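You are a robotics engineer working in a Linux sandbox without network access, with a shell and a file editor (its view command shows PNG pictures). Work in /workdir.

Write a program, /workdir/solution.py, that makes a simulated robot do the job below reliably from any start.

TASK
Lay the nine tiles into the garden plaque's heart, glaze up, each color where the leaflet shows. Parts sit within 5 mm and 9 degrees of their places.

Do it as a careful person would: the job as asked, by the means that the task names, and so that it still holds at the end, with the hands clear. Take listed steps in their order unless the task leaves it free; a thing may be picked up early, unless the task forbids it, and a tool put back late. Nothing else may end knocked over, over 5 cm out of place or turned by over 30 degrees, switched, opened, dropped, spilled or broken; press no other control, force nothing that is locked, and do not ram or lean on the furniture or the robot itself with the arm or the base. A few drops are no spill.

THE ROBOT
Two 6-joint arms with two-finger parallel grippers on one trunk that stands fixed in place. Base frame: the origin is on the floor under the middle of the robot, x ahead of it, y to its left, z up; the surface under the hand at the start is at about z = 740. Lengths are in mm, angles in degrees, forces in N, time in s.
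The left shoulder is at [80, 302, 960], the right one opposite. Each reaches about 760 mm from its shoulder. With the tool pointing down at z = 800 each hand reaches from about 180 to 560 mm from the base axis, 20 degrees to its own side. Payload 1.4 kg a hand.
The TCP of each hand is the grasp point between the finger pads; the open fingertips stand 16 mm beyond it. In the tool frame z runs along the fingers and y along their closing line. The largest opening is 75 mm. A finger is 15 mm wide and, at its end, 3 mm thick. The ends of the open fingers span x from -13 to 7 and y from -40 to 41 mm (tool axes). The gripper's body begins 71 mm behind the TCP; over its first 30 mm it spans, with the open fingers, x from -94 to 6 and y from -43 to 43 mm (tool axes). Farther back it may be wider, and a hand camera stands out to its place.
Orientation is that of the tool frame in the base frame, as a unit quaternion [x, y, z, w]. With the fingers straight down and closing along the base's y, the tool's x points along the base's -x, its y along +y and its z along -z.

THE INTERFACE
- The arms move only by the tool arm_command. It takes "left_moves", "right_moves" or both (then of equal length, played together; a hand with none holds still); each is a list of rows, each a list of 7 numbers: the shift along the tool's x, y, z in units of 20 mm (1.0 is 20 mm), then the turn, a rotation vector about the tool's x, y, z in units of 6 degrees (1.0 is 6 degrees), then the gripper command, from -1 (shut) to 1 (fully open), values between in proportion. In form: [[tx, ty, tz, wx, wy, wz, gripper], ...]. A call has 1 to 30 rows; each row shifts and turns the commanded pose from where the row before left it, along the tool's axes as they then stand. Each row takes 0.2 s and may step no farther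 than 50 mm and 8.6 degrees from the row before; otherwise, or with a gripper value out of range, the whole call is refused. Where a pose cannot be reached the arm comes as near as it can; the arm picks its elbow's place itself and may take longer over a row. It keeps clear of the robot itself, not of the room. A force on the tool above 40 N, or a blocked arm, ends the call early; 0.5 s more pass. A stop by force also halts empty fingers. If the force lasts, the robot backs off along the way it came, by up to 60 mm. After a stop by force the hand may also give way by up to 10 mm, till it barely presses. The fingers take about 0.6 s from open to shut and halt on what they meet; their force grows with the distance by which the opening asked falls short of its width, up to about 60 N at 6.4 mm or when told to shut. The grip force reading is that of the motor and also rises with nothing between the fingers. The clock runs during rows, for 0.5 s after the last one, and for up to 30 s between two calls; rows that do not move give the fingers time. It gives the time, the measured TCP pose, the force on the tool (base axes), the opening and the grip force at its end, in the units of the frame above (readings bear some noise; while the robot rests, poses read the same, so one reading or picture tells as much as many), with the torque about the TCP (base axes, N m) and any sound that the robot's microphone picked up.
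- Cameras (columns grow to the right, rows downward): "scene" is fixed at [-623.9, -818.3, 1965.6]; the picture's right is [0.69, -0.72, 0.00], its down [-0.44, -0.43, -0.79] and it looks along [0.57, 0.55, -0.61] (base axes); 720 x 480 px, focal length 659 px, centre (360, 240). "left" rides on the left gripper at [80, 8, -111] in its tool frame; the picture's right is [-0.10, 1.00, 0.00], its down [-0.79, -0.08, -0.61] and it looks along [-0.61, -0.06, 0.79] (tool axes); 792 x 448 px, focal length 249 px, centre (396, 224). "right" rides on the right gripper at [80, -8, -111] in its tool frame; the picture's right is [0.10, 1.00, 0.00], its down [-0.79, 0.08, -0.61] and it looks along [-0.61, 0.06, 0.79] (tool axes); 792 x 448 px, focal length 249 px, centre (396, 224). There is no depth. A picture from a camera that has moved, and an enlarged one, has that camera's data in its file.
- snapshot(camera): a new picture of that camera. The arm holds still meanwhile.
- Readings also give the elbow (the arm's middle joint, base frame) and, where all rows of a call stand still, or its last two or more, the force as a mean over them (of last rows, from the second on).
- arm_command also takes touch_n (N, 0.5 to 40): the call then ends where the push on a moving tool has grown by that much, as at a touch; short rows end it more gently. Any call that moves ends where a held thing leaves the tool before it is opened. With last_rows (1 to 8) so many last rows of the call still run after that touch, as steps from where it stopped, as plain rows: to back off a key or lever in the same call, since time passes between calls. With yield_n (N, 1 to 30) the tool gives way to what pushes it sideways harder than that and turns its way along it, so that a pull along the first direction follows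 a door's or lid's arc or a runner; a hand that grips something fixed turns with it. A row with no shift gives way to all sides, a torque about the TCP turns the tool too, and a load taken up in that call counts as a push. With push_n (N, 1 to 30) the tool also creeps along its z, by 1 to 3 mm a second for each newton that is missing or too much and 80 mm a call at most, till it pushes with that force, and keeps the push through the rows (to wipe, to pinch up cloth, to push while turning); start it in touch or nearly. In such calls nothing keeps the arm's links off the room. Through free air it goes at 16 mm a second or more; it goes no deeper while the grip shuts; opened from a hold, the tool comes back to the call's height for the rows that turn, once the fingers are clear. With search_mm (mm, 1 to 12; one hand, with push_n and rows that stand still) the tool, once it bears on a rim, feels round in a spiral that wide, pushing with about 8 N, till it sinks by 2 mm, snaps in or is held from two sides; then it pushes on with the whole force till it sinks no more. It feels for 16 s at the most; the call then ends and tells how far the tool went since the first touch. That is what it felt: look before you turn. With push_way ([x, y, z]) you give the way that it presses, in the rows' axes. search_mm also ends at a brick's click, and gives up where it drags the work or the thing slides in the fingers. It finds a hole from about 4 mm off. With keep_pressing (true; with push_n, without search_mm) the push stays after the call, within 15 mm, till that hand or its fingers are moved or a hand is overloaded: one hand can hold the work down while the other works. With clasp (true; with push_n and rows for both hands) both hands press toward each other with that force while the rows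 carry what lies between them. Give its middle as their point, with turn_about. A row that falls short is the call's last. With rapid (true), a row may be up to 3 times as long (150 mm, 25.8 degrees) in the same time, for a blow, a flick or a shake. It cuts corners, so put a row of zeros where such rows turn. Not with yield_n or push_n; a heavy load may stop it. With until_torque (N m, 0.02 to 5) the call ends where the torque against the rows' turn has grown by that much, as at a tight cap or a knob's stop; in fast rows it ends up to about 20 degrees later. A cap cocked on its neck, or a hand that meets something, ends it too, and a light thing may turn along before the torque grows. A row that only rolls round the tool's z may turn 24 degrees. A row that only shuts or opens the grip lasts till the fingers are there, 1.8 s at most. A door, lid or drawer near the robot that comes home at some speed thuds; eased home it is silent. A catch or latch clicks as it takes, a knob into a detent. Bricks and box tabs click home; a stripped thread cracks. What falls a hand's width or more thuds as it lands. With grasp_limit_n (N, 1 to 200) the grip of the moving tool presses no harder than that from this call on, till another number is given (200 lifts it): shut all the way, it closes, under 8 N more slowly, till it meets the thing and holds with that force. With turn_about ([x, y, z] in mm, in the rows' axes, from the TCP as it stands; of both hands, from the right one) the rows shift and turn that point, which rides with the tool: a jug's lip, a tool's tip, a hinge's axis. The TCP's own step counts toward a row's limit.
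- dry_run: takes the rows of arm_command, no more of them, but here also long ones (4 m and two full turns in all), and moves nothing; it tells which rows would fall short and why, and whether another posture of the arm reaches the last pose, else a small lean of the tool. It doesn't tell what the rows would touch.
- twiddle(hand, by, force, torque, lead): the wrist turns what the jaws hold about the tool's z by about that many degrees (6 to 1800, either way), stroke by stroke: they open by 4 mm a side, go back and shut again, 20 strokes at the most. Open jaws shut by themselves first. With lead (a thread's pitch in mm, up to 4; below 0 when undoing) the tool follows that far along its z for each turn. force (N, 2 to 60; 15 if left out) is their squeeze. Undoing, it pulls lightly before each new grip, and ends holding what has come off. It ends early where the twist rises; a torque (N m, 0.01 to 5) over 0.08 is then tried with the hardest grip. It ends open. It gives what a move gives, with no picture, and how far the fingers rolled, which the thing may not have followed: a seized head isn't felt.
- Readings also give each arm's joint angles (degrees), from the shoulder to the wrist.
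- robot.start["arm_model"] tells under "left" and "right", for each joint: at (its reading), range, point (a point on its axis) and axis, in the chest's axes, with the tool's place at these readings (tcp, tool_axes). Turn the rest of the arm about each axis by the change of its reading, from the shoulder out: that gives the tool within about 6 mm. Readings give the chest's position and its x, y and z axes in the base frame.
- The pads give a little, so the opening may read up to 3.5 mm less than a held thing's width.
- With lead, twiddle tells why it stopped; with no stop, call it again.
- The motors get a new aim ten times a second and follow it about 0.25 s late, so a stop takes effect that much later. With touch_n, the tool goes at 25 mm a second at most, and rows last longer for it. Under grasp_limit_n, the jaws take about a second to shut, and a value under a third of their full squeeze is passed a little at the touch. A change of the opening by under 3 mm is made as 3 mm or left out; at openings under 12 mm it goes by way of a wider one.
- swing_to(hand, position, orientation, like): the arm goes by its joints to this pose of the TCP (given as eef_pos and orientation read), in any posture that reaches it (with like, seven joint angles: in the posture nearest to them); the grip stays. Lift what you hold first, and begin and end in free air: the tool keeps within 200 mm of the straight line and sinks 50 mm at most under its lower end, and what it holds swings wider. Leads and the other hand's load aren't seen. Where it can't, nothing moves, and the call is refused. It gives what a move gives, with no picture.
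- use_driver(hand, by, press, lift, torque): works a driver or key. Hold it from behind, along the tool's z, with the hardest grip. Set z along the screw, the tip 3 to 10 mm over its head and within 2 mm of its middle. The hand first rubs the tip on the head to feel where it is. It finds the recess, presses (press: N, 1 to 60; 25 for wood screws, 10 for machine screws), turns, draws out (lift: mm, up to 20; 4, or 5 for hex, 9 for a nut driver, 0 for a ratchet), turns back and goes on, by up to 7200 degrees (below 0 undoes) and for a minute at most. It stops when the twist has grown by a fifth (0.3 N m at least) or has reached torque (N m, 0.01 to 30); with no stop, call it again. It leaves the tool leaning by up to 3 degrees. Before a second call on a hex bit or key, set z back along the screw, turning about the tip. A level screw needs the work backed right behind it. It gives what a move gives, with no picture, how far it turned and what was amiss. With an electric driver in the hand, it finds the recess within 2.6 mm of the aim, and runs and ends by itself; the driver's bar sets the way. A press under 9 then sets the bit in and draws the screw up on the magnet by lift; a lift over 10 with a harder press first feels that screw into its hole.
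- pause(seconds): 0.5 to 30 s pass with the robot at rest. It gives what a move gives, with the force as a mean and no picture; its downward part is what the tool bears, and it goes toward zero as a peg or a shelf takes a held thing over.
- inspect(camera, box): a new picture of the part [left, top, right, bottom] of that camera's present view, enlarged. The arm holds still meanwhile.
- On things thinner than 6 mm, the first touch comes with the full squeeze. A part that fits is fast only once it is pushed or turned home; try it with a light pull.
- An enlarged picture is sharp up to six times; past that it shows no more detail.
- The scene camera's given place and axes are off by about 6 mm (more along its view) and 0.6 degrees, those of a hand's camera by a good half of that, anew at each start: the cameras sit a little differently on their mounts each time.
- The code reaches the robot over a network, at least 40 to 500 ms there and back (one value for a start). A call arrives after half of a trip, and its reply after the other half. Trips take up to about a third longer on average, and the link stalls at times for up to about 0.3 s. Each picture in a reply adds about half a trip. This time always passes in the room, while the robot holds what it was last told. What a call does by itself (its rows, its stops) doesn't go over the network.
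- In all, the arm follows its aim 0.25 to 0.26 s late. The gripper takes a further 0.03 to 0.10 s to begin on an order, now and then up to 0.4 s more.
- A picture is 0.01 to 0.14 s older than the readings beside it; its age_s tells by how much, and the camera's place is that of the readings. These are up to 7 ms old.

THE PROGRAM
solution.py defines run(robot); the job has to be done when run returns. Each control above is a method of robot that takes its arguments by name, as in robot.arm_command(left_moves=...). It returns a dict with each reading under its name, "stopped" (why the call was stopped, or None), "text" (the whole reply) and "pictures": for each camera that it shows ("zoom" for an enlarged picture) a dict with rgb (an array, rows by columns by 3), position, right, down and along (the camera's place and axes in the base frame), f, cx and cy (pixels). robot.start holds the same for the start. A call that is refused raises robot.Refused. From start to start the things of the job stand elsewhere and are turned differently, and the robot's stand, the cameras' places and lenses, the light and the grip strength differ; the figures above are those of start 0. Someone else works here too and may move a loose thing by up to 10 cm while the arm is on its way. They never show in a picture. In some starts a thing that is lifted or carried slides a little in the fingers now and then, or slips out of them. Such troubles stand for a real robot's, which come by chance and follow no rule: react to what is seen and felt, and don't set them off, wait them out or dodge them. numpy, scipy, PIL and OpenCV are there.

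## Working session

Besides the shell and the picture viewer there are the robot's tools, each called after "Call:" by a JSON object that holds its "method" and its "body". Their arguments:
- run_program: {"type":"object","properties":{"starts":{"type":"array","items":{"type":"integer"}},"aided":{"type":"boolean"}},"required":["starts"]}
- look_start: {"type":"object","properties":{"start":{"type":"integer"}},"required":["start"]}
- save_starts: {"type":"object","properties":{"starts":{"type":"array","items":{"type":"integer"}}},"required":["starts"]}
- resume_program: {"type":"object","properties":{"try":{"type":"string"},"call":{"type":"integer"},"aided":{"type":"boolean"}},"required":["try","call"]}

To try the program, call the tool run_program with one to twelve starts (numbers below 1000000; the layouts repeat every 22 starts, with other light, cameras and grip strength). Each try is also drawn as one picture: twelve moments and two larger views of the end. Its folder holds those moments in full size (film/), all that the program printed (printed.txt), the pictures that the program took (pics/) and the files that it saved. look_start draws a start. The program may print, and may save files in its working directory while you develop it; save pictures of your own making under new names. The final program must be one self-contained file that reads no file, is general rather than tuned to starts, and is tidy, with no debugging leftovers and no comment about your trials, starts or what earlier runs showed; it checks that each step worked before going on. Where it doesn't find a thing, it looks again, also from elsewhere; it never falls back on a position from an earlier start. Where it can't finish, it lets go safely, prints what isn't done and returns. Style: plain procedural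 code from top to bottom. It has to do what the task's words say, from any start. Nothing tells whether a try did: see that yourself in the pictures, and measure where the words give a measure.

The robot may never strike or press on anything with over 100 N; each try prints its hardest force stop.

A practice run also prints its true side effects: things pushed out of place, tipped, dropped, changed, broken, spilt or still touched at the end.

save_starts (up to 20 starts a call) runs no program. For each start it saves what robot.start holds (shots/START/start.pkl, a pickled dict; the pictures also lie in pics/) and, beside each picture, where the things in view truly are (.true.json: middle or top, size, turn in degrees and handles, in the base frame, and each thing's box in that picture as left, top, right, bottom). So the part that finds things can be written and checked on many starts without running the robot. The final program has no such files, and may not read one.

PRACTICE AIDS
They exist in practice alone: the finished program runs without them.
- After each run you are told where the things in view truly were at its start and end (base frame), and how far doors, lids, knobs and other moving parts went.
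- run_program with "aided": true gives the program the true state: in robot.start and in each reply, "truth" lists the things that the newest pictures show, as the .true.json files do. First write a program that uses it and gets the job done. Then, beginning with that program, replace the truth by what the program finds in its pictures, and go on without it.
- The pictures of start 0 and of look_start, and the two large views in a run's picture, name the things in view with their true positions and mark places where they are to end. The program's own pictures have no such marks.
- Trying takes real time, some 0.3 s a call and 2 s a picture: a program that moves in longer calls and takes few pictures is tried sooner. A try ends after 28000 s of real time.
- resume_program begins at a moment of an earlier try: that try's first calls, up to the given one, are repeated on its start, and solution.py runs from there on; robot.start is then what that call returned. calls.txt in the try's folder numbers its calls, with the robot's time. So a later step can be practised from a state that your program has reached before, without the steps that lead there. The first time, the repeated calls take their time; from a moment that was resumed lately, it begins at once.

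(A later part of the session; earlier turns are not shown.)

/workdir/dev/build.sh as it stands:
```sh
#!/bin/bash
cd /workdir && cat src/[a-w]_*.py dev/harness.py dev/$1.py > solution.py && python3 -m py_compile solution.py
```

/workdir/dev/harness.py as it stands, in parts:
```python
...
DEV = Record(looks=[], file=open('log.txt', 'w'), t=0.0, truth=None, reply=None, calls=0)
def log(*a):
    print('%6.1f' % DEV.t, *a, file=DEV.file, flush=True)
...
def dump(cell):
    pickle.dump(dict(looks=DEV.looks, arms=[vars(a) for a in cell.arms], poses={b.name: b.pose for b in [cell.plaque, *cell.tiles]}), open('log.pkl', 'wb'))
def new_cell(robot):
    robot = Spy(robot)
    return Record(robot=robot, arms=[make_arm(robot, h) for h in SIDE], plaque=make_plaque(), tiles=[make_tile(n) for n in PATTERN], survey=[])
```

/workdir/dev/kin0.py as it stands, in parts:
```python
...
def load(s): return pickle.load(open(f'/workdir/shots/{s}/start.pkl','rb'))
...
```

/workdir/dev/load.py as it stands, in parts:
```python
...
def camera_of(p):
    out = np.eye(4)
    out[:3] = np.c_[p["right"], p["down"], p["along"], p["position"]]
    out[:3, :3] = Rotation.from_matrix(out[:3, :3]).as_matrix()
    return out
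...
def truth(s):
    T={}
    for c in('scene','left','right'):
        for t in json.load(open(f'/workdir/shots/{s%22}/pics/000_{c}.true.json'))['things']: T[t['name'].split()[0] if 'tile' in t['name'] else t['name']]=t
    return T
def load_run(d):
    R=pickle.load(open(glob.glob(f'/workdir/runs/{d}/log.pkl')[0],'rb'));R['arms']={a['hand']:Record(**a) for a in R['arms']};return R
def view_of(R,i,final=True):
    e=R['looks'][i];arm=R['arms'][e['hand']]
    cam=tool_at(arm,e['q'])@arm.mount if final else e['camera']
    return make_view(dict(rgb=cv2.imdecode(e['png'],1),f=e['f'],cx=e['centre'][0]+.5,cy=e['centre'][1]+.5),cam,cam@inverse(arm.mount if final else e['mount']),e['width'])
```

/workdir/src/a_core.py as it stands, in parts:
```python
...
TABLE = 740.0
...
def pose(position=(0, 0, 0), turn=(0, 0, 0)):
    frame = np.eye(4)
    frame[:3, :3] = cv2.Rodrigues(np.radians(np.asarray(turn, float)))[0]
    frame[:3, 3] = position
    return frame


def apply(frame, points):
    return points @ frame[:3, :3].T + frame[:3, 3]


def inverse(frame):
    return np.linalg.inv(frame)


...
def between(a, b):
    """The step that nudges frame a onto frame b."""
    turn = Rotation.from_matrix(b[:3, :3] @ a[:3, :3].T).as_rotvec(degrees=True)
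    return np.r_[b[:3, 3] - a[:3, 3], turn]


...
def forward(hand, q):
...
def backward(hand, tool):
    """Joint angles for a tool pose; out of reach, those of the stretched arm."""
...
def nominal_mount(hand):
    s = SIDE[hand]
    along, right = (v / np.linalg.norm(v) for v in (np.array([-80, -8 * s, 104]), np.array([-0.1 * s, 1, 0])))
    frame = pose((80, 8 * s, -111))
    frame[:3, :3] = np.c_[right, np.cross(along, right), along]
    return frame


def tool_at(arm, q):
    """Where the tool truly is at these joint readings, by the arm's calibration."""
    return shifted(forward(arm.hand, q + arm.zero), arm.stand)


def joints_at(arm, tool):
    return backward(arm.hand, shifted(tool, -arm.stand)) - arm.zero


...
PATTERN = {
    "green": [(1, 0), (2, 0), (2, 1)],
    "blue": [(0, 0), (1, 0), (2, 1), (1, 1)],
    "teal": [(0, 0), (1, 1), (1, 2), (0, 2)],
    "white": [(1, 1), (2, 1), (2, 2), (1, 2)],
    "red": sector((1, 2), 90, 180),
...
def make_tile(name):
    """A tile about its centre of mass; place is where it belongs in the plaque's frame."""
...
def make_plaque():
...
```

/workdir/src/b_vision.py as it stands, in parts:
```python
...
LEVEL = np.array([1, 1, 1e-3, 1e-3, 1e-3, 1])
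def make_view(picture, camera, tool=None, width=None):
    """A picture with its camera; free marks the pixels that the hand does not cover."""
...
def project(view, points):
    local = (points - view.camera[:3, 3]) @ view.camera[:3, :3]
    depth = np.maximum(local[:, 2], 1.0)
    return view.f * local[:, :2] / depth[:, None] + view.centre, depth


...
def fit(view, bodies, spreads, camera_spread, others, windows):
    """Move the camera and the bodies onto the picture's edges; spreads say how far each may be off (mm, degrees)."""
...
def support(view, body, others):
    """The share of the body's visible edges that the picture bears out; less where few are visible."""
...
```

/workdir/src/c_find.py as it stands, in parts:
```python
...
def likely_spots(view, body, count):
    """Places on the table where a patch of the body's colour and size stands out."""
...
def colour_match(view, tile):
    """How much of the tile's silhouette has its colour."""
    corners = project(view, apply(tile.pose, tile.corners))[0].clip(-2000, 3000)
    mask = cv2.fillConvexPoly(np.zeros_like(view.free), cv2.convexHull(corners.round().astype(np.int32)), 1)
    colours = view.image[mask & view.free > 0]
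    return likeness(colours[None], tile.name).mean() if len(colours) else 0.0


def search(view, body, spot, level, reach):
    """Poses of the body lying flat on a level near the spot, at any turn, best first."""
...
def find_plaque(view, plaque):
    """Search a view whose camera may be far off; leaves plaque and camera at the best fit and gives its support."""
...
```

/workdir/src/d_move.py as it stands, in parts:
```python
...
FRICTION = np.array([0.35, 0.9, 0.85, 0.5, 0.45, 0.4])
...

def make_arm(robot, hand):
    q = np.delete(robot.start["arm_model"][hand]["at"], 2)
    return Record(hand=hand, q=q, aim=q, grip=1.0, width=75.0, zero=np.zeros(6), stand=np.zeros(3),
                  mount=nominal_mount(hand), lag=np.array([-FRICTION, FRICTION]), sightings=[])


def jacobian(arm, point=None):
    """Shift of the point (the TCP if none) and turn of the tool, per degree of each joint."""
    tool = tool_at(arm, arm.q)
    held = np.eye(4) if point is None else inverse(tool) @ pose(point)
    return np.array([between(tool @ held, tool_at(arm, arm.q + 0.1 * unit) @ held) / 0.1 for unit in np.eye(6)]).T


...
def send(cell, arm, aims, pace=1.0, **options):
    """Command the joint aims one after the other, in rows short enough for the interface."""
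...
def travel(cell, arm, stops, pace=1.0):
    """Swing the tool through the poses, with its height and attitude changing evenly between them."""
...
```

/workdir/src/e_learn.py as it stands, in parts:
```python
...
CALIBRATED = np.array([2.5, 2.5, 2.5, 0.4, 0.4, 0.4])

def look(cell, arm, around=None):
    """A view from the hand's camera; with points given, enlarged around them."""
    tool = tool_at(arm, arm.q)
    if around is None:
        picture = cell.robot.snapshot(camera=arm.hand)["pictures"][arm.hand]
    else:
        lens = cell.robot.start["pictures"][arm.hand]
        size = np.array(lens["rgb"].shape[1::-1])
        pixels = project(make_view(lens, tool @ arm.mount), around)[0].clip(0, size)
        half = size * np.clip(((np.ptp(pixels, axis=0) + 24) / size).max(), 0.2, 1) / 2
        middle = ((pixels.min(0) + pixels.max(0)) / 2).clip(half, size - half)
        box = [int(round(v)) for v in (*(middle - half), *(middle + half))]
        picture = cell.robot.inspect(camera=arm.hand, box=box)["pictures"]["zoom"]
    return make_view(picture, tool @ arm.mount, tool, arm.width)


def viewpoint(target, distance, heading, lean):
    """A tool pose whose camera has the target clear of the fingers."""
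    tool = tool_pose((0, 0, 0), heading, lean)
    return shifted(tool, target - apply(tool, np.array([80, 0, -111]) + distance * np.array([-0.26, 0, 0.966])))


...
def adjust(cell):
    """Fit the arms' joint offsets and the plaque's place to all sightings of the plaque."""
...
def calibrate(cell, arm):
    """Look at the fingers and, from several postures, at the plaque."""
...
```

View /workdir/tmp/f1.png

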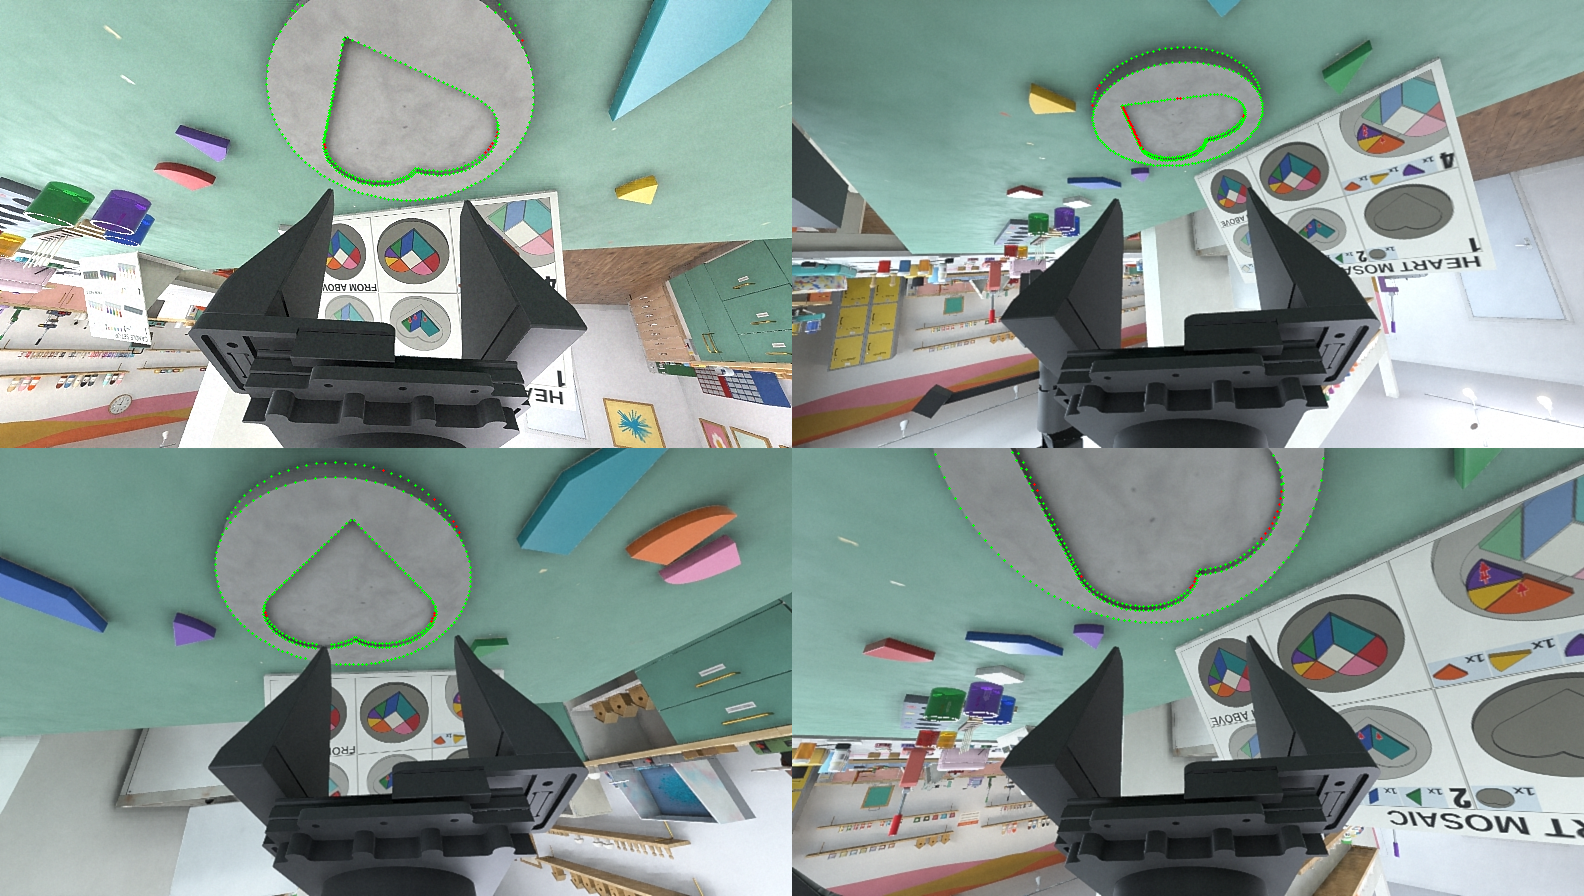

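```bash
cd /workdir/dev && ls ../runs/008_start10/pics | head -8; cat ../runs/008_start10/pics/$(ls ../runs/008_start10/pics | grep json | sed -n 6p); echo; head -12 ../runs/008_start10/calls.txt | cut -c1-150; cat > t11.py <<'E'
exec(open('load.py').read())
R=load_run('008_start10')
fs=[f for f in sorted(glob.glob('/workdir/runs/008_start10/pics/*.json')) if 'true' not in f and '/000_' not in f]
for f,e in list(zip(fs,R['looks']))[:24]:
    p=json.load(open(f));h=e['hand']
    q=backward(h,camera_of(p)@inverse(nominal_mount(h)));print(f[-14:],h,q-e['q'],e['q'][2].round(1),p.get('age_s'))
E
python3 t11.py
```

```text
000_left.json
000_left.png
000_right.json
000_right.png
000_scene.json
000_scene.png
001_zoom.json
001_zoom.png
{"position": [271.6, 128.8, 973.3], "right": [0.7317, 0.681, 0.029], "down": [0.0494, -0.0956, 0.9942], "along": [0.6799, -0.7259, -0.1035], "f": 248.9, "cx": 396.0, "cy": 224.0, "age_s": 0.123}
1 0.2 s inspect
2 5.2 s arm_command
3 5.3 s snapshot
4 8.4 s arm_command
5 8.6 s snapshot
6 13.1 s arm_command
7 13.2 s snapshot
8 20.1 s arm_command
9 20.2 s snapshot
10 26.7 s arm_command
11 26.8 s snapshot
12 31.5 s arm_command
/001_zoom.json left [ 0.08 -0.08  0.03  0.04  0.04  0.13] 103.6 0.137
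/004_left.json left [ 0.1  -0.07  0.01  0.06 -0.04  0.09] 66.8 0.117
/006_left.json left [ 0.03  0.02 -0.07  0.04 -0.04  0.15] 119.8 0.123
/009_left.json left [ 0.08  0.24 -0.04  0.29  0.07  0.2 ] 31.6 0.126
/012_left.json left [ 0.03  0.06  0.04  0.05 -0.01  0.08] 49.8 0.128
/015_left.json left [-0.    0.31 -0.58  0.23 -0.03  0.07] 33.3 0.121
/017_left.json left [ 0.04  0.18 -0.44  0.29  0.03  0.07] 36.0 0.13
/020_left.json left [ 0.11 -0.3   0.38 -0.19  0.14  0.18] 75.8 0.127
/022_left.json left [ 0.02 -0.1   0.09  0.02 -0.02  0.08] 86.2 0.109
/025_left.json left [ 0.11 -0.12 -0.05  0.15  0.07  0.16] 109.1 0.106
/026_zoom.json right [ 0.11 -0.2   0.11  0.11 -0.07  0.28] 90.8 0.12
028_right.json right [ 0.11 -0.1  -0.07  0.15  0.01  0.24] 67.2 0.136
031_right.json right [ 0.16 -0.31  0.14  0.16  0.16  0.35] 136.2 0.135
033_right.json right [ 0.14 -0.13  0.06  0.13 -0.02  0.34] 75.0 0.138
036_right.json right [ 0.11 -0.18  0.12  0.02  0.04  0.27] 93.6 0.118
039_right.json right [ 0.07 -0.18  0.02  0.11  0.02  0.21] 83.3 0.137
041_right.json right [ 0.16 -0.14 -0.04  0.09 -0.05  0.29] 30.7 0.113
/053_zoom.json right [ 0.13 -0.27  0.2   0.01  0.05  0.35] 95.1 0.135
/065_zoom.json right [ 0.09 -0.27  0.23 -0.01  0.09  0.22] 95.1 0.124
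/080_zoom.json right [ 0.1  -0.21  0.14 -0.    0.04  0.25] 95.1 0.136
/093_zoom.json right [ 0.14 -0.25  0.3  -0.09  0.02  0.22] 95.0 0.125
/104_zoom.json right [ 0.09 -0.25  0.22  0.01  0.03  0.24] 95.0 0.128
/116_zoom.json right [ 0.07 -0.25  0.24 -0.03  0.05  0.26] 95.0 0.123
/132_zoom.json right [ 0.19 -0.25  0.2   0.03  0.07  0.27] 95.0 0.119
```

```bash
cd /workdir/dev && python3 - <<'E'
import re
s=open('../src/e_learn.py').read()
old=s[s.index("def look("):s.index("def viewpoint")]
new='''def look(cell, arm, around=None):
    """A view from the hand's camera; with points given, enlarged around them."""
    if around is None:
        picture = cell.robot.snapshot(camera=arm.hand)["pictures"][arm.hand]
    else:
        lens = cell.robot.start["pictures"][arm.hand]
        size = np.array(lens["rgb"].shape[1::-1])
        pixels = project(make_view(lens, tool_at(arm, arm.q) @ arm.mount), around)[0].clip(0, size)
        half = size * np.clip(((np.ptp(pixels, axis=0) + 24) / size).max(), 0.2, 1) / 2
        middle = ((pixels.min(0) + pixels.max(0)) / 2).clip(half, size - half)
        box = [int(round(v)) for v in (*(middle - half), *(middle + half))]
        picture = cell.robot.inspect(camera=arm.hand, box=box)["pictures"]["zoom"]
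    arm.q = backward(arm.hand, stated_camera(picture) @ inverse(arm.stated_mount))
    tool = tool_at(arm, arm.q)
    return make_view(picture, tool @ arm.mount, tool, arm.width)


'''
open('../src/e_learn.py','w').write(s.replace(old,new))
s=open('../src/d_move.py').read()
old=s[s.index("def make_arm"):s.index("def jacobian")]
new='''def stated_camera(picture):
    frame = pose(picture["position"])
    frame[:3, :3] = Rotation.from_matrix(np.c_[picture["right"], picture["down"], picture["along"]]).as_matrix()
    return frame


def make_arm(robot, hand):
    q = np.delete(robot.start["arm_model"][hand]["at"], 2)
    mount = inverse(forward(hand, q)) @ stated_camera(robot.start["pictures"][hand])
    return Record(hand=hand, q=q, aim=q, grip=1.0, width=75.0, zero=np.zeros(6), stand=np.zeros(3),
                  stated_mount=mount, mount=mount, lag=np.array([-FRICTION, FRICTION]), sightings=[])


'''
open('../src/d_move.py','w').write(s.replace(old,new))
E
cat > x6.py <<'E'
def run(robot):
    cell = new_cell(robot)
    try:
        arm = cell.arms[0]; P = cell.plaque
        log('stated', [between(nominal_mount(a.hand), a.mount) for a in cell.arms])
        calibrate(cell, arm)
        log('cal', arm.hand, len(arm.sightings), 'worst', adjust(cell), arm.zero, arm.stand, between(arm.stated_mount, arm.mount))
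        q0 = arm.sightings[2][0]; home = P.pose
        def shot(tag):
            q = arm.q; v = look(cell, arm); cam = v.camera
            sc = find_plaque(v, P); true = home @ inverse(P.pose) @ v.camera @ inverse(arm.mount); P.pose = home
            log(tag, arm.q, arm.q - q, round(sc, 2), between(cam @ inverse(arm.mount), true), 'dq', joints_at(arm, true) - arm.q)
        send(cell, arm, [q0]); shot('there')
        for k in range(2): cell.robot.pause(seconds=1); shot('later')
        for d in ((0, -4, 8, -4, 0, 0), (0, -8, 16, -8, 0, 0), (0, 0, 0, -10, 0, 0), (0, 0, 0, 0, -15, 0), (0, 0, 0, 0, 0, -50), (0, 0, 0, 0, 0, 40), (0, 0, 0, 10, 0, 0), (0, 0, 0, 0, 0, 0)):
            send(cell, arm, [q0 + d] * 3); shot(str(d))
        travel(cell, arm, [tool_at(arm, arm.sightings[1][0])]); shot('back')
        travel(cell, arm, [tool_at(arm, q0)]); shot('travel'); log(DEV.reply['text'])
        for k in range(2): cell.robot.pause(seconds=.5); shot('later')
    except Exception:
        log(traceback.format_exc()); print('EXC')
    dump(cell)
E
./build.sh x6
```

```text
(no output)
```

Call:
{"method": "run_program", "body": {"starts": [10]}}

```text
start 10: the program ran to its end; ended at 67 s after 43 calls; force stops 0; side effects: none; picture: runs/013_start10/film.png
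truly, at the start (base frame, mm): teal mosaic tile middle [390.0, 77.0, 747.0], turned -95.0 degrees; orange mosaic tile middle [421.0, 197.0, 747.0], turned 173.0 degrees; green mosaic tile middle [622.0, 102.0, 747.0], turned -87.0 degrees; yellow mosaic tile middle [352.0, -148.0, 747.0], turned -140.0 degrees; pink mosaic tile middle [457.0, 276.0, 747.0], turned -25.0 degrees; blue mosaic tile middle [503.0, -373.0, 747.0], turned -12.0 degrees; red mosaic tile middle [392.0, -505.0, 747.0], turned 157.0 degrees; purple mosaic tile middle [560.0, -288.0, 747.0], turned -163.0 degrees; white mosaic tile middle [516.0, -525.0, 747.0], turned -34.0 degrees; garden plaque middle [515.0, -100.0, 749.0], turned -90.0 degrees; purple candle jar middle [515.0, -630.0, 771.0], turned -90.0 degrees
truly, at the end (base frame, mm): teal mosaic tile middle [390.0, 77.0, 747.0], turned -95.0 degrees; orange mosaic tile middle [421.0, 197.0, 747.0], turned 173.0 degrees; green mosaic tile middle [622.0, 102.0, 747.0], turned -87.0 degrees; yellow mosaic tile middle [352.0, -148.0, 747.0], turned -140.0 degrees; pink mosaic tile middle [457.0, 276.0, 747.0], turned -25.0 degrees; blue mosaic tile middle [503.0, -373.0, 747.0], turned -12.0 degrees; red mosaic tile middle [392.0, -505.0, 747.0], turned 157.0 degrees; purple mosaic tile middle [560.0, -288.0, 747.0], turned -163.0 degrees; white mosaic tile middle [516.0, -525.0, 747.0], turned -34.0 degrees; garden plaque middle [515.0, -100.0, 749.0], turned -90.0 degrees; leaflet middle [788.0, -37.0, 873.0], turned -91.0 degrees; purple candle jar middle [515.0, -630.0, 771.0], turned -90.0 degrees
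```

```bash
cd /workdir; grep -v " look \|^left_\|^right_\|^chest" runs/013_start10/log.txt
```

```text
   0.0 stated [array([ 0.17, -0.46, -0.28, -0.03, -0.  , -0.07]), array([ 1.  ,  1.04, -0.72, -0.06,  0.02,  0.15])]
  24.1 cal left 6 worst 6.2804005205997555 [ 0.48  2.17 -2.11  5.59  4.18 -2.28] [ 0.    0.   -0.79] [-0.54  3.43  1.3   0.03 -0.06 -0.04]
  26.9 there [ 49.81  58.03  34.91  68.35 110.08  63.47] [ 0.03  0.02 -0.1   0.05 -0.02 -0.03] 0.97 [ 2.82  0.32  3.65 -0.42 -0.18  0.17] dq [-0.3   0.31 -1.39  0.6  -0.16 -0.1 ]
  29.5 later [ 49.82  58.04  34.92  68.34 110.07  63.45] [ 0.01  0.01  0.01 -0.01 -0.01 -0.02] 0.97 [ 2.84  0.27  3.54 -0.41 -0.18  0.19] dq [-0.3   0.36 -1.47  0.64 -0.15 -0.08]
  32.2 later [ 49.84  58.07  34.92  68.34 110.08  63.46] [ 0.02  0.03 -0.   -0.    0.01  0.01] 0.97 [ 2.83  0.27  3.5  -0.4  -0.18  0.2 ] dq [-0.29  0.37 -1.49  0.66 -0.14 -0.07]
  34.5 (0, -4, 8, -4, 0, 0) [ 49.88  57.38  41.14  65.19 110.19  63.47] [-0.    0.11 -0.26  0.17 -0.01 -0.03] 0.99 [ 3.25 -0.25  1.88 -0.36 -0.04  0.23] dq [-0.32  0.68 -1.73  0.72 -0.22 -0.06]
  36.6 (0, -8, 16, -8, 0, 0) [ 49.91  52.04  50.62  60.27 110.2   63.5 ] [ 0.01  0.04 -0.08  0.07  0.    0.  ] 0.98 [ 3.61 -0.79  2.6  -0.38 -0.07  0.23] dq [-0.32  0.65 -1.79  0.77 -0.2  -0.05]
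  39.1 (0, 0, 0, -10, 0, 0) [ 49.77  59.22  35.81  58.33 110.54  63.45] [ 0.06 -0.01  0.38 -0.08  0.04 -0.05] 0.98 [ 1.58  0.59  1.93 -0.03  0.11  0.02] dq [-0.2   0.66 -1.74  1.07 -0.16 -0.15]
  41.8 (0, 0, 0, 0, -15, 0) [49.96 59.31 36.8  66.82 96.23 63.67] [ 0.03  0.01 -0.1   0.11  0.04 -0.03] 0.98 [ 3.43  0.65  2.11 -0.2  -0.16  0.2 ] dq [-0.33  0.52 -1.46  0.66 -0.03 -0.13]
  45.2 (0, 0, 0, 0, 0, -50) [ 49.8   59.4   35.88  67.25 110.3   13.8 ] [-0.1   0.08 -0.24  0.13 -0.1  -0.1 ] 0.97 [ 1.59 -1.53  2.19 -0.26 -0.13  0.26] dq [-0.05  1.21 -2.86  1.47 -0.02  0.24]
  49.6 (0, 0, 0, 0, 0, 40) [ 50.01  59.42  34.41  68.13 110.53 103.42] [ 0.02  0.29 -0.5   0.24  0.03  0.02] 0.98 [ 2.46  0.41  3.07 -0.41 -0.19  0.13] dq [-0.26 -0.05 -0.52  0.08 -0.14 -0.12]
  52.7 (0, 0, 0, 10, 0, 0) [ 50.04  59.4   33.99  78.34 110.4   63.97] [ 0.03  0.04 -0.1   0.03  0.01 -0.03] 0.98 [ 2.66 -0.38  2.92 -0.47 -0.23  0.33] dq [-0.26  0.48 -1.64  0.69 -0.12  0.09]
  55.0 (0, 0, 0, 0, 0, 0) [ 50.    59.49  35.32  67.85 110.69  63.81] [ 0.    0.09 -0.17  0.07 -0.01  0.01] 0.97 [ 2.51 -0.27  2.88 -0.37 -0.11  0.18] dq [-0.24  0.58 -1.77  0.81 -0.16 -0.03]
  58.9 back [ 40.07   1.39 118.8   14.12  85.62  -0.12] [-0.02  0.07 -0.14  0.1  -0.09 -0.02] 0.91 [-1.64 -0.91 -2.67 -0.14 -0.27 -0.19] dq [ 0.3  -0.16  0.95 -1.09  0.13  0.04]
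  62.9 travel [ 49.73  57.13  36.58  65.8  110.34  63.3 ] [ 0.   -0.27  0.19 -0.18  0.04  0.1 ] 0.96 [ -2.91   6.81 -13.24   2.     1.93  -0.1 ] dq [-0.31  1.44 -0.13  1.3  -0.29 -0.39]
  62.9 time_s: 62.9
left joints allow a turn about the tool's z of: [10.0, -50.0]
  65.0 later [ 49.77  58.31  35.62  67.16 110.32  63.31] [ 0.05  1.19 -0.95  1.36 -0.02  0.01] 0.97 [ 3.24  0.13  3.52 -0.41 -0.2   0.2 ] dq [-0.31  0.52 -1.77  0.76 -0.14 -0.1 ]
  67.2 later [ 49.79  58.37  35.49  67.21 110.32  63.31] [ 0.02  0.06 -0.14  0.05  0.    0.  ] 0.97 [ 3.17  0.17  3.54 -0.41 -0.2   0.18] dq [-0.31  0.48 -1.7   0.73 -0.14 -0.11]
```

```bash
cd /workdir/src && cat >> c_find.py <<'E'
def likelihood(view, tile, others):
    """How surely the view shows the tile at its pose: by its edges and by its colour."""
    return support(view, tile, others) * min(1.0, 0.3 + 2 * colour_match(view, tile))


def best_fit(view, tile, frames, spread, camera_spread, others, windows):
    """Fit the tile from each of the frames; leaves it and the camera at the best fit and gives its likelihood."""
    given, best = view.camera, (0.0, view.camera, tile.pose)
    for frame in frames:
        view.camera, tile.pose = given, frame
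        fit(view, [tile], [spread], camera_spread, others, windows)
        best = max(best, (likelihood(view, tile, others), view.camera, tile.pose), key=lambda item: item[0])
    score, view.camera, tile.pose = best
    return score


E
cd ../dev && cat > t12.py <<'E'
exec(open('load.py').read())
bad=[];tiles=[make_tile(n) for n in PATTERN]
def true_pose(R,s,tile):
    T=truth(s);t=T[tile.name];pl={3:(565,-50),10:(515,-100),17:(515,-50),21:(515,0)}[s]
    G=R['poses']['plaque']@inverse(pose((*pl,740),(0,0,-45)))
    return G@pose((*t['centre'][:2],747.5),(0,0,t['yaw']))
for s in(3,10,17,21):
    R=load_run(f'008_start{s}');P=make_plaque();P.pose=R['poses']['plaque']
    ids=[i for i,e in enumerate(R['looks']) if e['f']<260]
    res={t.name:[] for t in tiles};t0=time.time()
    for i in ids:
        v=view_of(R,i);cam=v.camera
        for t in tiles:
            v.camera=cam;t.pose=None
            fr=[f for sp in likely_spots(v,t,2) for f in search(v,t,sp,TABLE,22)[:3]]
            if not fr: continue
            sc=best_fit(v,t,fr,20*LEVEL,CALIBRATED,[],(5,3,2))
            if t.pose is None: continue
            tp=true_pose(R,s,t);d=between(tp,cam@inverse(v.camera)@t.pose)
            px=np.sqrt(cv2.contourArea(cv2.convexHull(project(v,apply(t.pose,t.corners))[0].astype(np.float32))))
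            res[t.name].append((round(sc,2),i,int(px),round(colour_match(v,t),2),np.hypot(*d[:2]).round(),d[5].round()))
    print('start',s,len(ids),time.time()-t0)
    for n,r in res.items(): print('  %6s'%n,' '.join('%.2f/%d/%dpx/c%.1f/%d/%d'%x for x in sorted(r)[::-1][:8]))
E
python3 t12.py
```

```text
start 3 18 54.718271255493164
   green 0.98/15/34px/c0.4/13/0 0.90/11/37px/c0.8/16/0 0.80/12/43px/c0.6/8/0 0.79/2/11px/c0.6/849/-31 0.78/8/15px/c0.9/866/-37 0.76/5/10px/c0.8/878/-178 0.74/1/13px/c0.6/857/-168 0.71/9/31px/c0.6/10/0
    blue 0.98/32/47px/c0.9/8/1 0.96/5/52px/c0.7/3/0 0.88/6/95px/c0.9/2/180 0.79/9/40px/c0.9/9/-180 0.79/2/61px/c0.9/1/0 0.78/8/44px/c0.6/13/-179 0.70/11/25px/c0.4/478/-153 0.70/1/54px/c0.9/4/0
    teal 1.00/2/74px/c0.9/12/0 0.99/6/56px/c0.9/9/0 0.97/32/35px/c0.9/23/0 0.97/12/32px/c0.9/8/0 0.97/3/48px/c1.0/11/0 0.96/11/36px/c0.9/17/0 0.94/31/34px/c0.9/22/0 0.93/8/35px/c0.9/16/1
   white 0.99/30/22px/c0.6/7/-90 0.96/31/25px/c0.7/9/180 0.92/5/19px/c0.5/6/0 0.90/3/34px/c0.6/7/90 0.89/32/21px/c0.9/90/32 0.89/12/35px/c0.6/2/179 0.87/8/18px/c0.6/38/91 0.85/2/14px/c0.6/8/179
     red 0.99/32/26px/c0.9/5/0 0.99/16/52px/c0.9/8/1 0.98/30/31px/c0.9/5/1 0.98/9/26px/c0.7/14/2 0.98/6/36px/c0.9/15/0 0.98/4/28px/c0.4/10/1 0.98/2/19px/c0.7/11/2 0.98/1/20px/c0.8/3/2
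    pink 1.00/8/39px/c0.9/10/0 0.99/15/20px/c0.8/7/1 0.97/32/30px/c0.8/23/2 0.96/12/23px/c0.9/5/0 0.96/11/24px/c0.8/10/1 0.96/9/29px/c0.8/9/0 0.95/6/74px/c0.9/1/0 0.95/3/45px/c0.9/6/0
  purple 1.00/31/24px/c0.8/9/0 0.99/30/27px/c0.8/7/0 0.99/16/41px/c0.8/9/1 0.99/4/30px/c0.6/13/-1 0.98/6/30px/c0.8/15/-1 0.97/2/18px/c0.6/12/0 0.97/1/18px/c0.6/3/-3 0.94/12/47px/c0.9/8/0
  yellow 1.00/16/18px/c0.8/11/0 1.00/15/15px/c0.8/9/-2 1.00/11/13px/c0.8/12/0 1.00/1/23px/c0.4/6/0 0.98/8/15px/c0.8/7/0 0.94/12/11px/c0.8/9/0 0.84/2/23px/c0.5/8/0 0.83/30/32px/c0.9/15/0
  orange 1.00/12/18px/c0.9/7/0 1.00/3/29px/c0.9/4/-1 0.99/8/28px/c0.9/2/0 0.98/32/24px/c0.8/21/1 0.98/14/32px/c0.9/5/1 0.84/31/22px/c0.8/22/1 0.84/6/45px/c0.9/9/-1 0.81/9/23px/c0.8/1/-1
start 10 18 60.03793406486511
   green 0.99/8/20px/c0.7/14/2 0.93/31/21px/c0.4/18/-2 0.92/3/23px/c0.6/30/142 0.91/12/17px/c0.4/12/3 0.90/15/22px/c0.4/7/-1 0.89/32/22px/c0.4/22/-3 0.88/14/28px/c0.5/9/2 0.85/5/10px/c0.9/879/177
    blue 0.99/32/30px/c0.9/7/-180 0.97/13/40px/c0.9/5/1 0.97/8/33px/c0.5/26/3 0.97/1/27px/c0.8/10/-1 0.93/31/39px/c0.9/4/0 0.92/2/23px/c0.8/9/-180 0.88/30/40px/c0.9/1/0 0.81/16/63px/c0.9/3/1
    teal 0.96/1/78px/c1.0/11/-1 0.95/11/59px/c1.0/12/-1 0.89/8/59px/c0.9/15/0 0.83/9/47px/c0.9/13/0 0.80/3/97px/c1.0/32/2 0.75/6/88px/c1.0/11/0 0.73/15/49px/c0.9/12/-1 0.72/12/48px/c0.9/16/-2
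   white 0.99/31/46px/c0.8/5/-179 0.93/16/58px/c0.6/2/-179 0.91/6/34px/c0.6/7/-90 0.89/13/29px/c0.5/2/-91 0.85/2/20px/c0.4/125/12 0.84/1/25px/c0.4/130/102 0.79/4/27px/c0.4/20/1 0.79/3/20px/c0.7/392/-73
     red 1.00/13/41px/c0.4/3/1 0.98/30/39px/c0.8/6/-1 0.96/1/24px/c0.3/14/1 0.95/4/35px/c0.6/11/0 0.94/31/63px/c0.9/6/0 0.90/2/19px/c0.3/5/2 0.81/32/37px/c0.9/9/0 0.55/15/31px/c0.4/600/36
    pink 1.00/11/26px/c0.9/6/0 1.00/9/30px/c0.9/11/-1 1.00/7/44px/c0.9/9/0 0.97/6/71px/c0.9/5/-2 0.95/12/22px/c0.8/11/0 0.95/8/40px/c0.9/12/-1 0.89/32/32px/c0.8/21/-1 0.87/31/29px/c0.8/15/-2
  purple 1.00/5/18px/c0.6/7/-1 0.99/13/22px/c0.7/6/1 0.99/6/21px/c0.7/6/1 0.98/31/22px/c0.7/4/-2 0.98/30/23px/c0.7/5/0 0.94/8/18px/c0.3/32/0 0.91/12/29px/c0.7/5/1 0.91/2/14px/c0.5/4/0
  yellow 1.00/5/34px/c0.8/10/1 0.98/6/44px/c0.9/6/0 0.98/2/31px/c0.8/12/0 0.95/1/31px/c0.8/3/0 0.93/31/39px/c0.9/11/0 0.82/11/17px/c0.4/501/82 0.81/9/32px/c0.8/9/1 0.78/15/16px/c0.7/576/-144
  orange 1.00/31/32px/c0.9/3/-1 0.98/11/31px/c1.0/8/0 0.98/8/42px/c0.9/16/0 0.97/12/27px/c0.9/11/-1 0.97/6/71px/c1.0/8/-1 0.91/15/24px/c0.9/10/1 0.86/9/32px/c0.9/12/-1 0.83/14/53px/c0.9/7/0
start 17 18 58.626893758773804
   green 0.95/8/18px/c0.5/12/0 0.94/16/23px/c0.4/11/1 0.94/13/32px/c0.4/9/1 0.91/32/19px/c0.4/36/-3 0.90/15/18px/c0.4/8/-3 0.90/9/17px/c0.4/17/-1 0.89/14/19px/c0.5/11/-137 0.89/11/17px/c0.4/11/-2
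    blue 0.99/30/65px/c0.9/2/180 0.98/2/29px/c0.6/2/180 0.96/31/59px/c0.9/4/-1 0.96/5/31px/c0.7/3/179 0.88/32/41px/c0.9/5/0 0.87/1/36px/c0.7/3/180 0.85/13/78px/c0.9/2/180 0.83/4/59px/c0.8/4/180
    teal 0.94/15/32px/c0.9/13/0 0.93/12/27px/c0.8/11/0 0.89/11/34px/c0.9/14/-1 0.87/31/32px/c0.8/13/-1 0.86/8/36px/c0.8/16/-1 0.85/7/55px/c0.6/13/-1 0.80/14/44px/c0.9/13/0 0.78/4/24px/c0.5/409/24
   white 0.99/32/42px/c0.9/5/0 0.96/30/57px/c0.8/2/0 0.86/3/17px/c0.9/749/49 0.84/31/71px/c1.0/4/0 0.84/4/15px/c0.8/361/-134 0.72/12/10px/c0.3/1094/46 0.70/9/22px/c0.9/420/32 0.68/6/56px/c0.7/4/-90
     red 0.99/32/27px/c0.8/1/1 0.99/31/33px/c0.4/3/0 0.97/2/17px/c0.8/9/-2 0.95/4/24px/c0.8/10/0 0.93/6/29px/c0.9/7/0 0.93/1/20px/c0.8/5/0 0.91/13/29px/c0.8/5/1 0.89/16/45px/c0.9/6/1
    pink 1.00/13/40px/c0.9/4/1 0.98/16/24px/c0.8/4/0 0.98/9/20px/c0.6/2/-1 0.98/8/24px/c0.6/5/0 0.98/6/30px/c0.8/8/0 0.98/3/20px/c0.7/7/0 0.97/32/19px/c0.7/27/-3 0.97/31/17px/c0.4/24/1
  purple 0.99/30/24px/c0.7/5/0 0.99/13/22px/c0.7/6/0 0.99/6/21px/c0.8/6/0 0.98/16/27px/c0.8/8/0 0.95/2/14px/c0.6/10/2 0.93/5/20px/c0.6/7/-1 0.93/4/22px/c0.7/7/1 0.85/8/17px/c0.5/29/0
  yellow 1.00/12/17px/c0.8/11/0 0.99/7/33px/c0.9/8/1 0.98/32/24px/c0.8/23/0 0.98/31/22px/c0.7/23/0 0.98/15/17px/c0.8/8/-3 0.98/11/20px/c0.9/5/0 0.96/14/31px/c0.9/8/0 0.80/16/40px/c0.9/6/0
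  orange 1.00/7/66px/c1.0/4/-1 0.95/11/37px/c0.9/4/0 0.94/12/30px/c0.9/6/0 0.93/9/34px/c0.9/3/-1 0.92/16/68px/c0.9/7/0 0.91/8/44px/c0.9/3/-1 0.87/15/32px/c0.9/5/-3 0.78/6/69px/c1.0/6/0
start 21 18 60.32732677459717
   green 0.95/11/20px/c0.3/12/-1 0.93/3/26px/c0.4/15/-1 0.84/12/17px/c0.4/15/1 0.84/7/27px/c0.3/14/1 0.84/6/31px/c0.3/12/0 0.80/16/27px/c0.3/14/3 0.79/31/20px/c0.4/9/-4 0.75/13/28px/c0.5/797/17
    blue 0.96/5/28px/c0.6/3/0 0.95/4/40px/c0.9/7/0 0.95/1/28px/c0.8/2/-1 0.94/31/32px/c0.9/7/-1 0.93/2/24px/c0.8/6/-1 0.91/8/31px/c0.5/13/180 0.88/13/43px/c0.8/4/178 0.86/11/73px/c0.9/1/-1
    teal 0.99/15/26px/c0.9/9/1 0.96/7/64px/c0.9/9/0 0.88/9/49px/c0.8/7/-1 0.85/12/31px/c0.8/13/1 0.85/8/72px/c0.9/7/0 0.80/11/39px/c0.9/13/0 0.71/14/56px/c0.9/10/0 0.56/2/18px/c0.5/619/-127
   white 0.94/2/19px/c0.5/6/180 0.92/1/23px/c0.6/4/0 0.91/32/33px/c0.8/8/-90 0.87/13/43px/c0.6/7/91 0.85/31/45px/c0.9/7/-180 0.82/6/48px/c0.6/4/0 0.81/16/72px/c0.6/3/90 0.79/30/38px/c0.8/4/89
     red 1.00/30/60px/c1.0/7/0 0.99/1/34px/c0.9/5/0 0.98/32/32px/c0.8/11/1 0.98/5/31px/c0.8/9/1 0.98/2/28px/c0.8/9/-1 0.97/8/36px/c0.4/4/1 0.92/16/68px/c0.9/4/0 0.90/4/64px/c0.7/10/1
    pink 0.98/14/32px/c0.8/7/0 0.98/12/19px/c0.7/8/0 0.98/8/34px/c0.9/4/0 0.98/3/37px/c0.8/6/1 0.97/31/25px/c0.8/16/-1 0.96/15/21px/c0.8/7/1 0.96/7/36px/c0.9/6/0 0.96/6/51px/c0.9/7/0
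  purple 0.94/5/14px/c0.6/5/1 0.92/9/18px/c0.6/38/2 0.92/8/16px/c0.4/31/2 0.92/6/21px/c0.8/10/0 0.90/16/26px/c0.7/7/-2 0.90/2/11px/c0.5/1/2 0.90/1/14px/c0.6/7/5 0.89/13/18px/c0.6/5/-1
  yellow 1.00/14/18px/c0.8/9/3 1.00/12/12px/c0.8/10/-1 1.00/8/20px/c0.9/0/-1 1.00/3/19px/c0.9/7/-1 0.99/6/26px/c0.9/9/0 0.96/31/16px/c0.7/26/-1 0.95/32/18px/c0.8/28/0 0.94/2/37px/c0.6/8/-1
  orange 1.00/15/14px/c0.8/2/-12 1.00/8/39px/c0.9/7/0 0.99/3/32px/c0.9/3/0 0.98/14/23px/c0.8/3/0 0.97/7/29px/c0.9/4/0 0.95/12/16px/c0.8/6/-1 0.94/11/20px/c0.8/6/-1 0.93/31/26px/c0.8/38/-152
```

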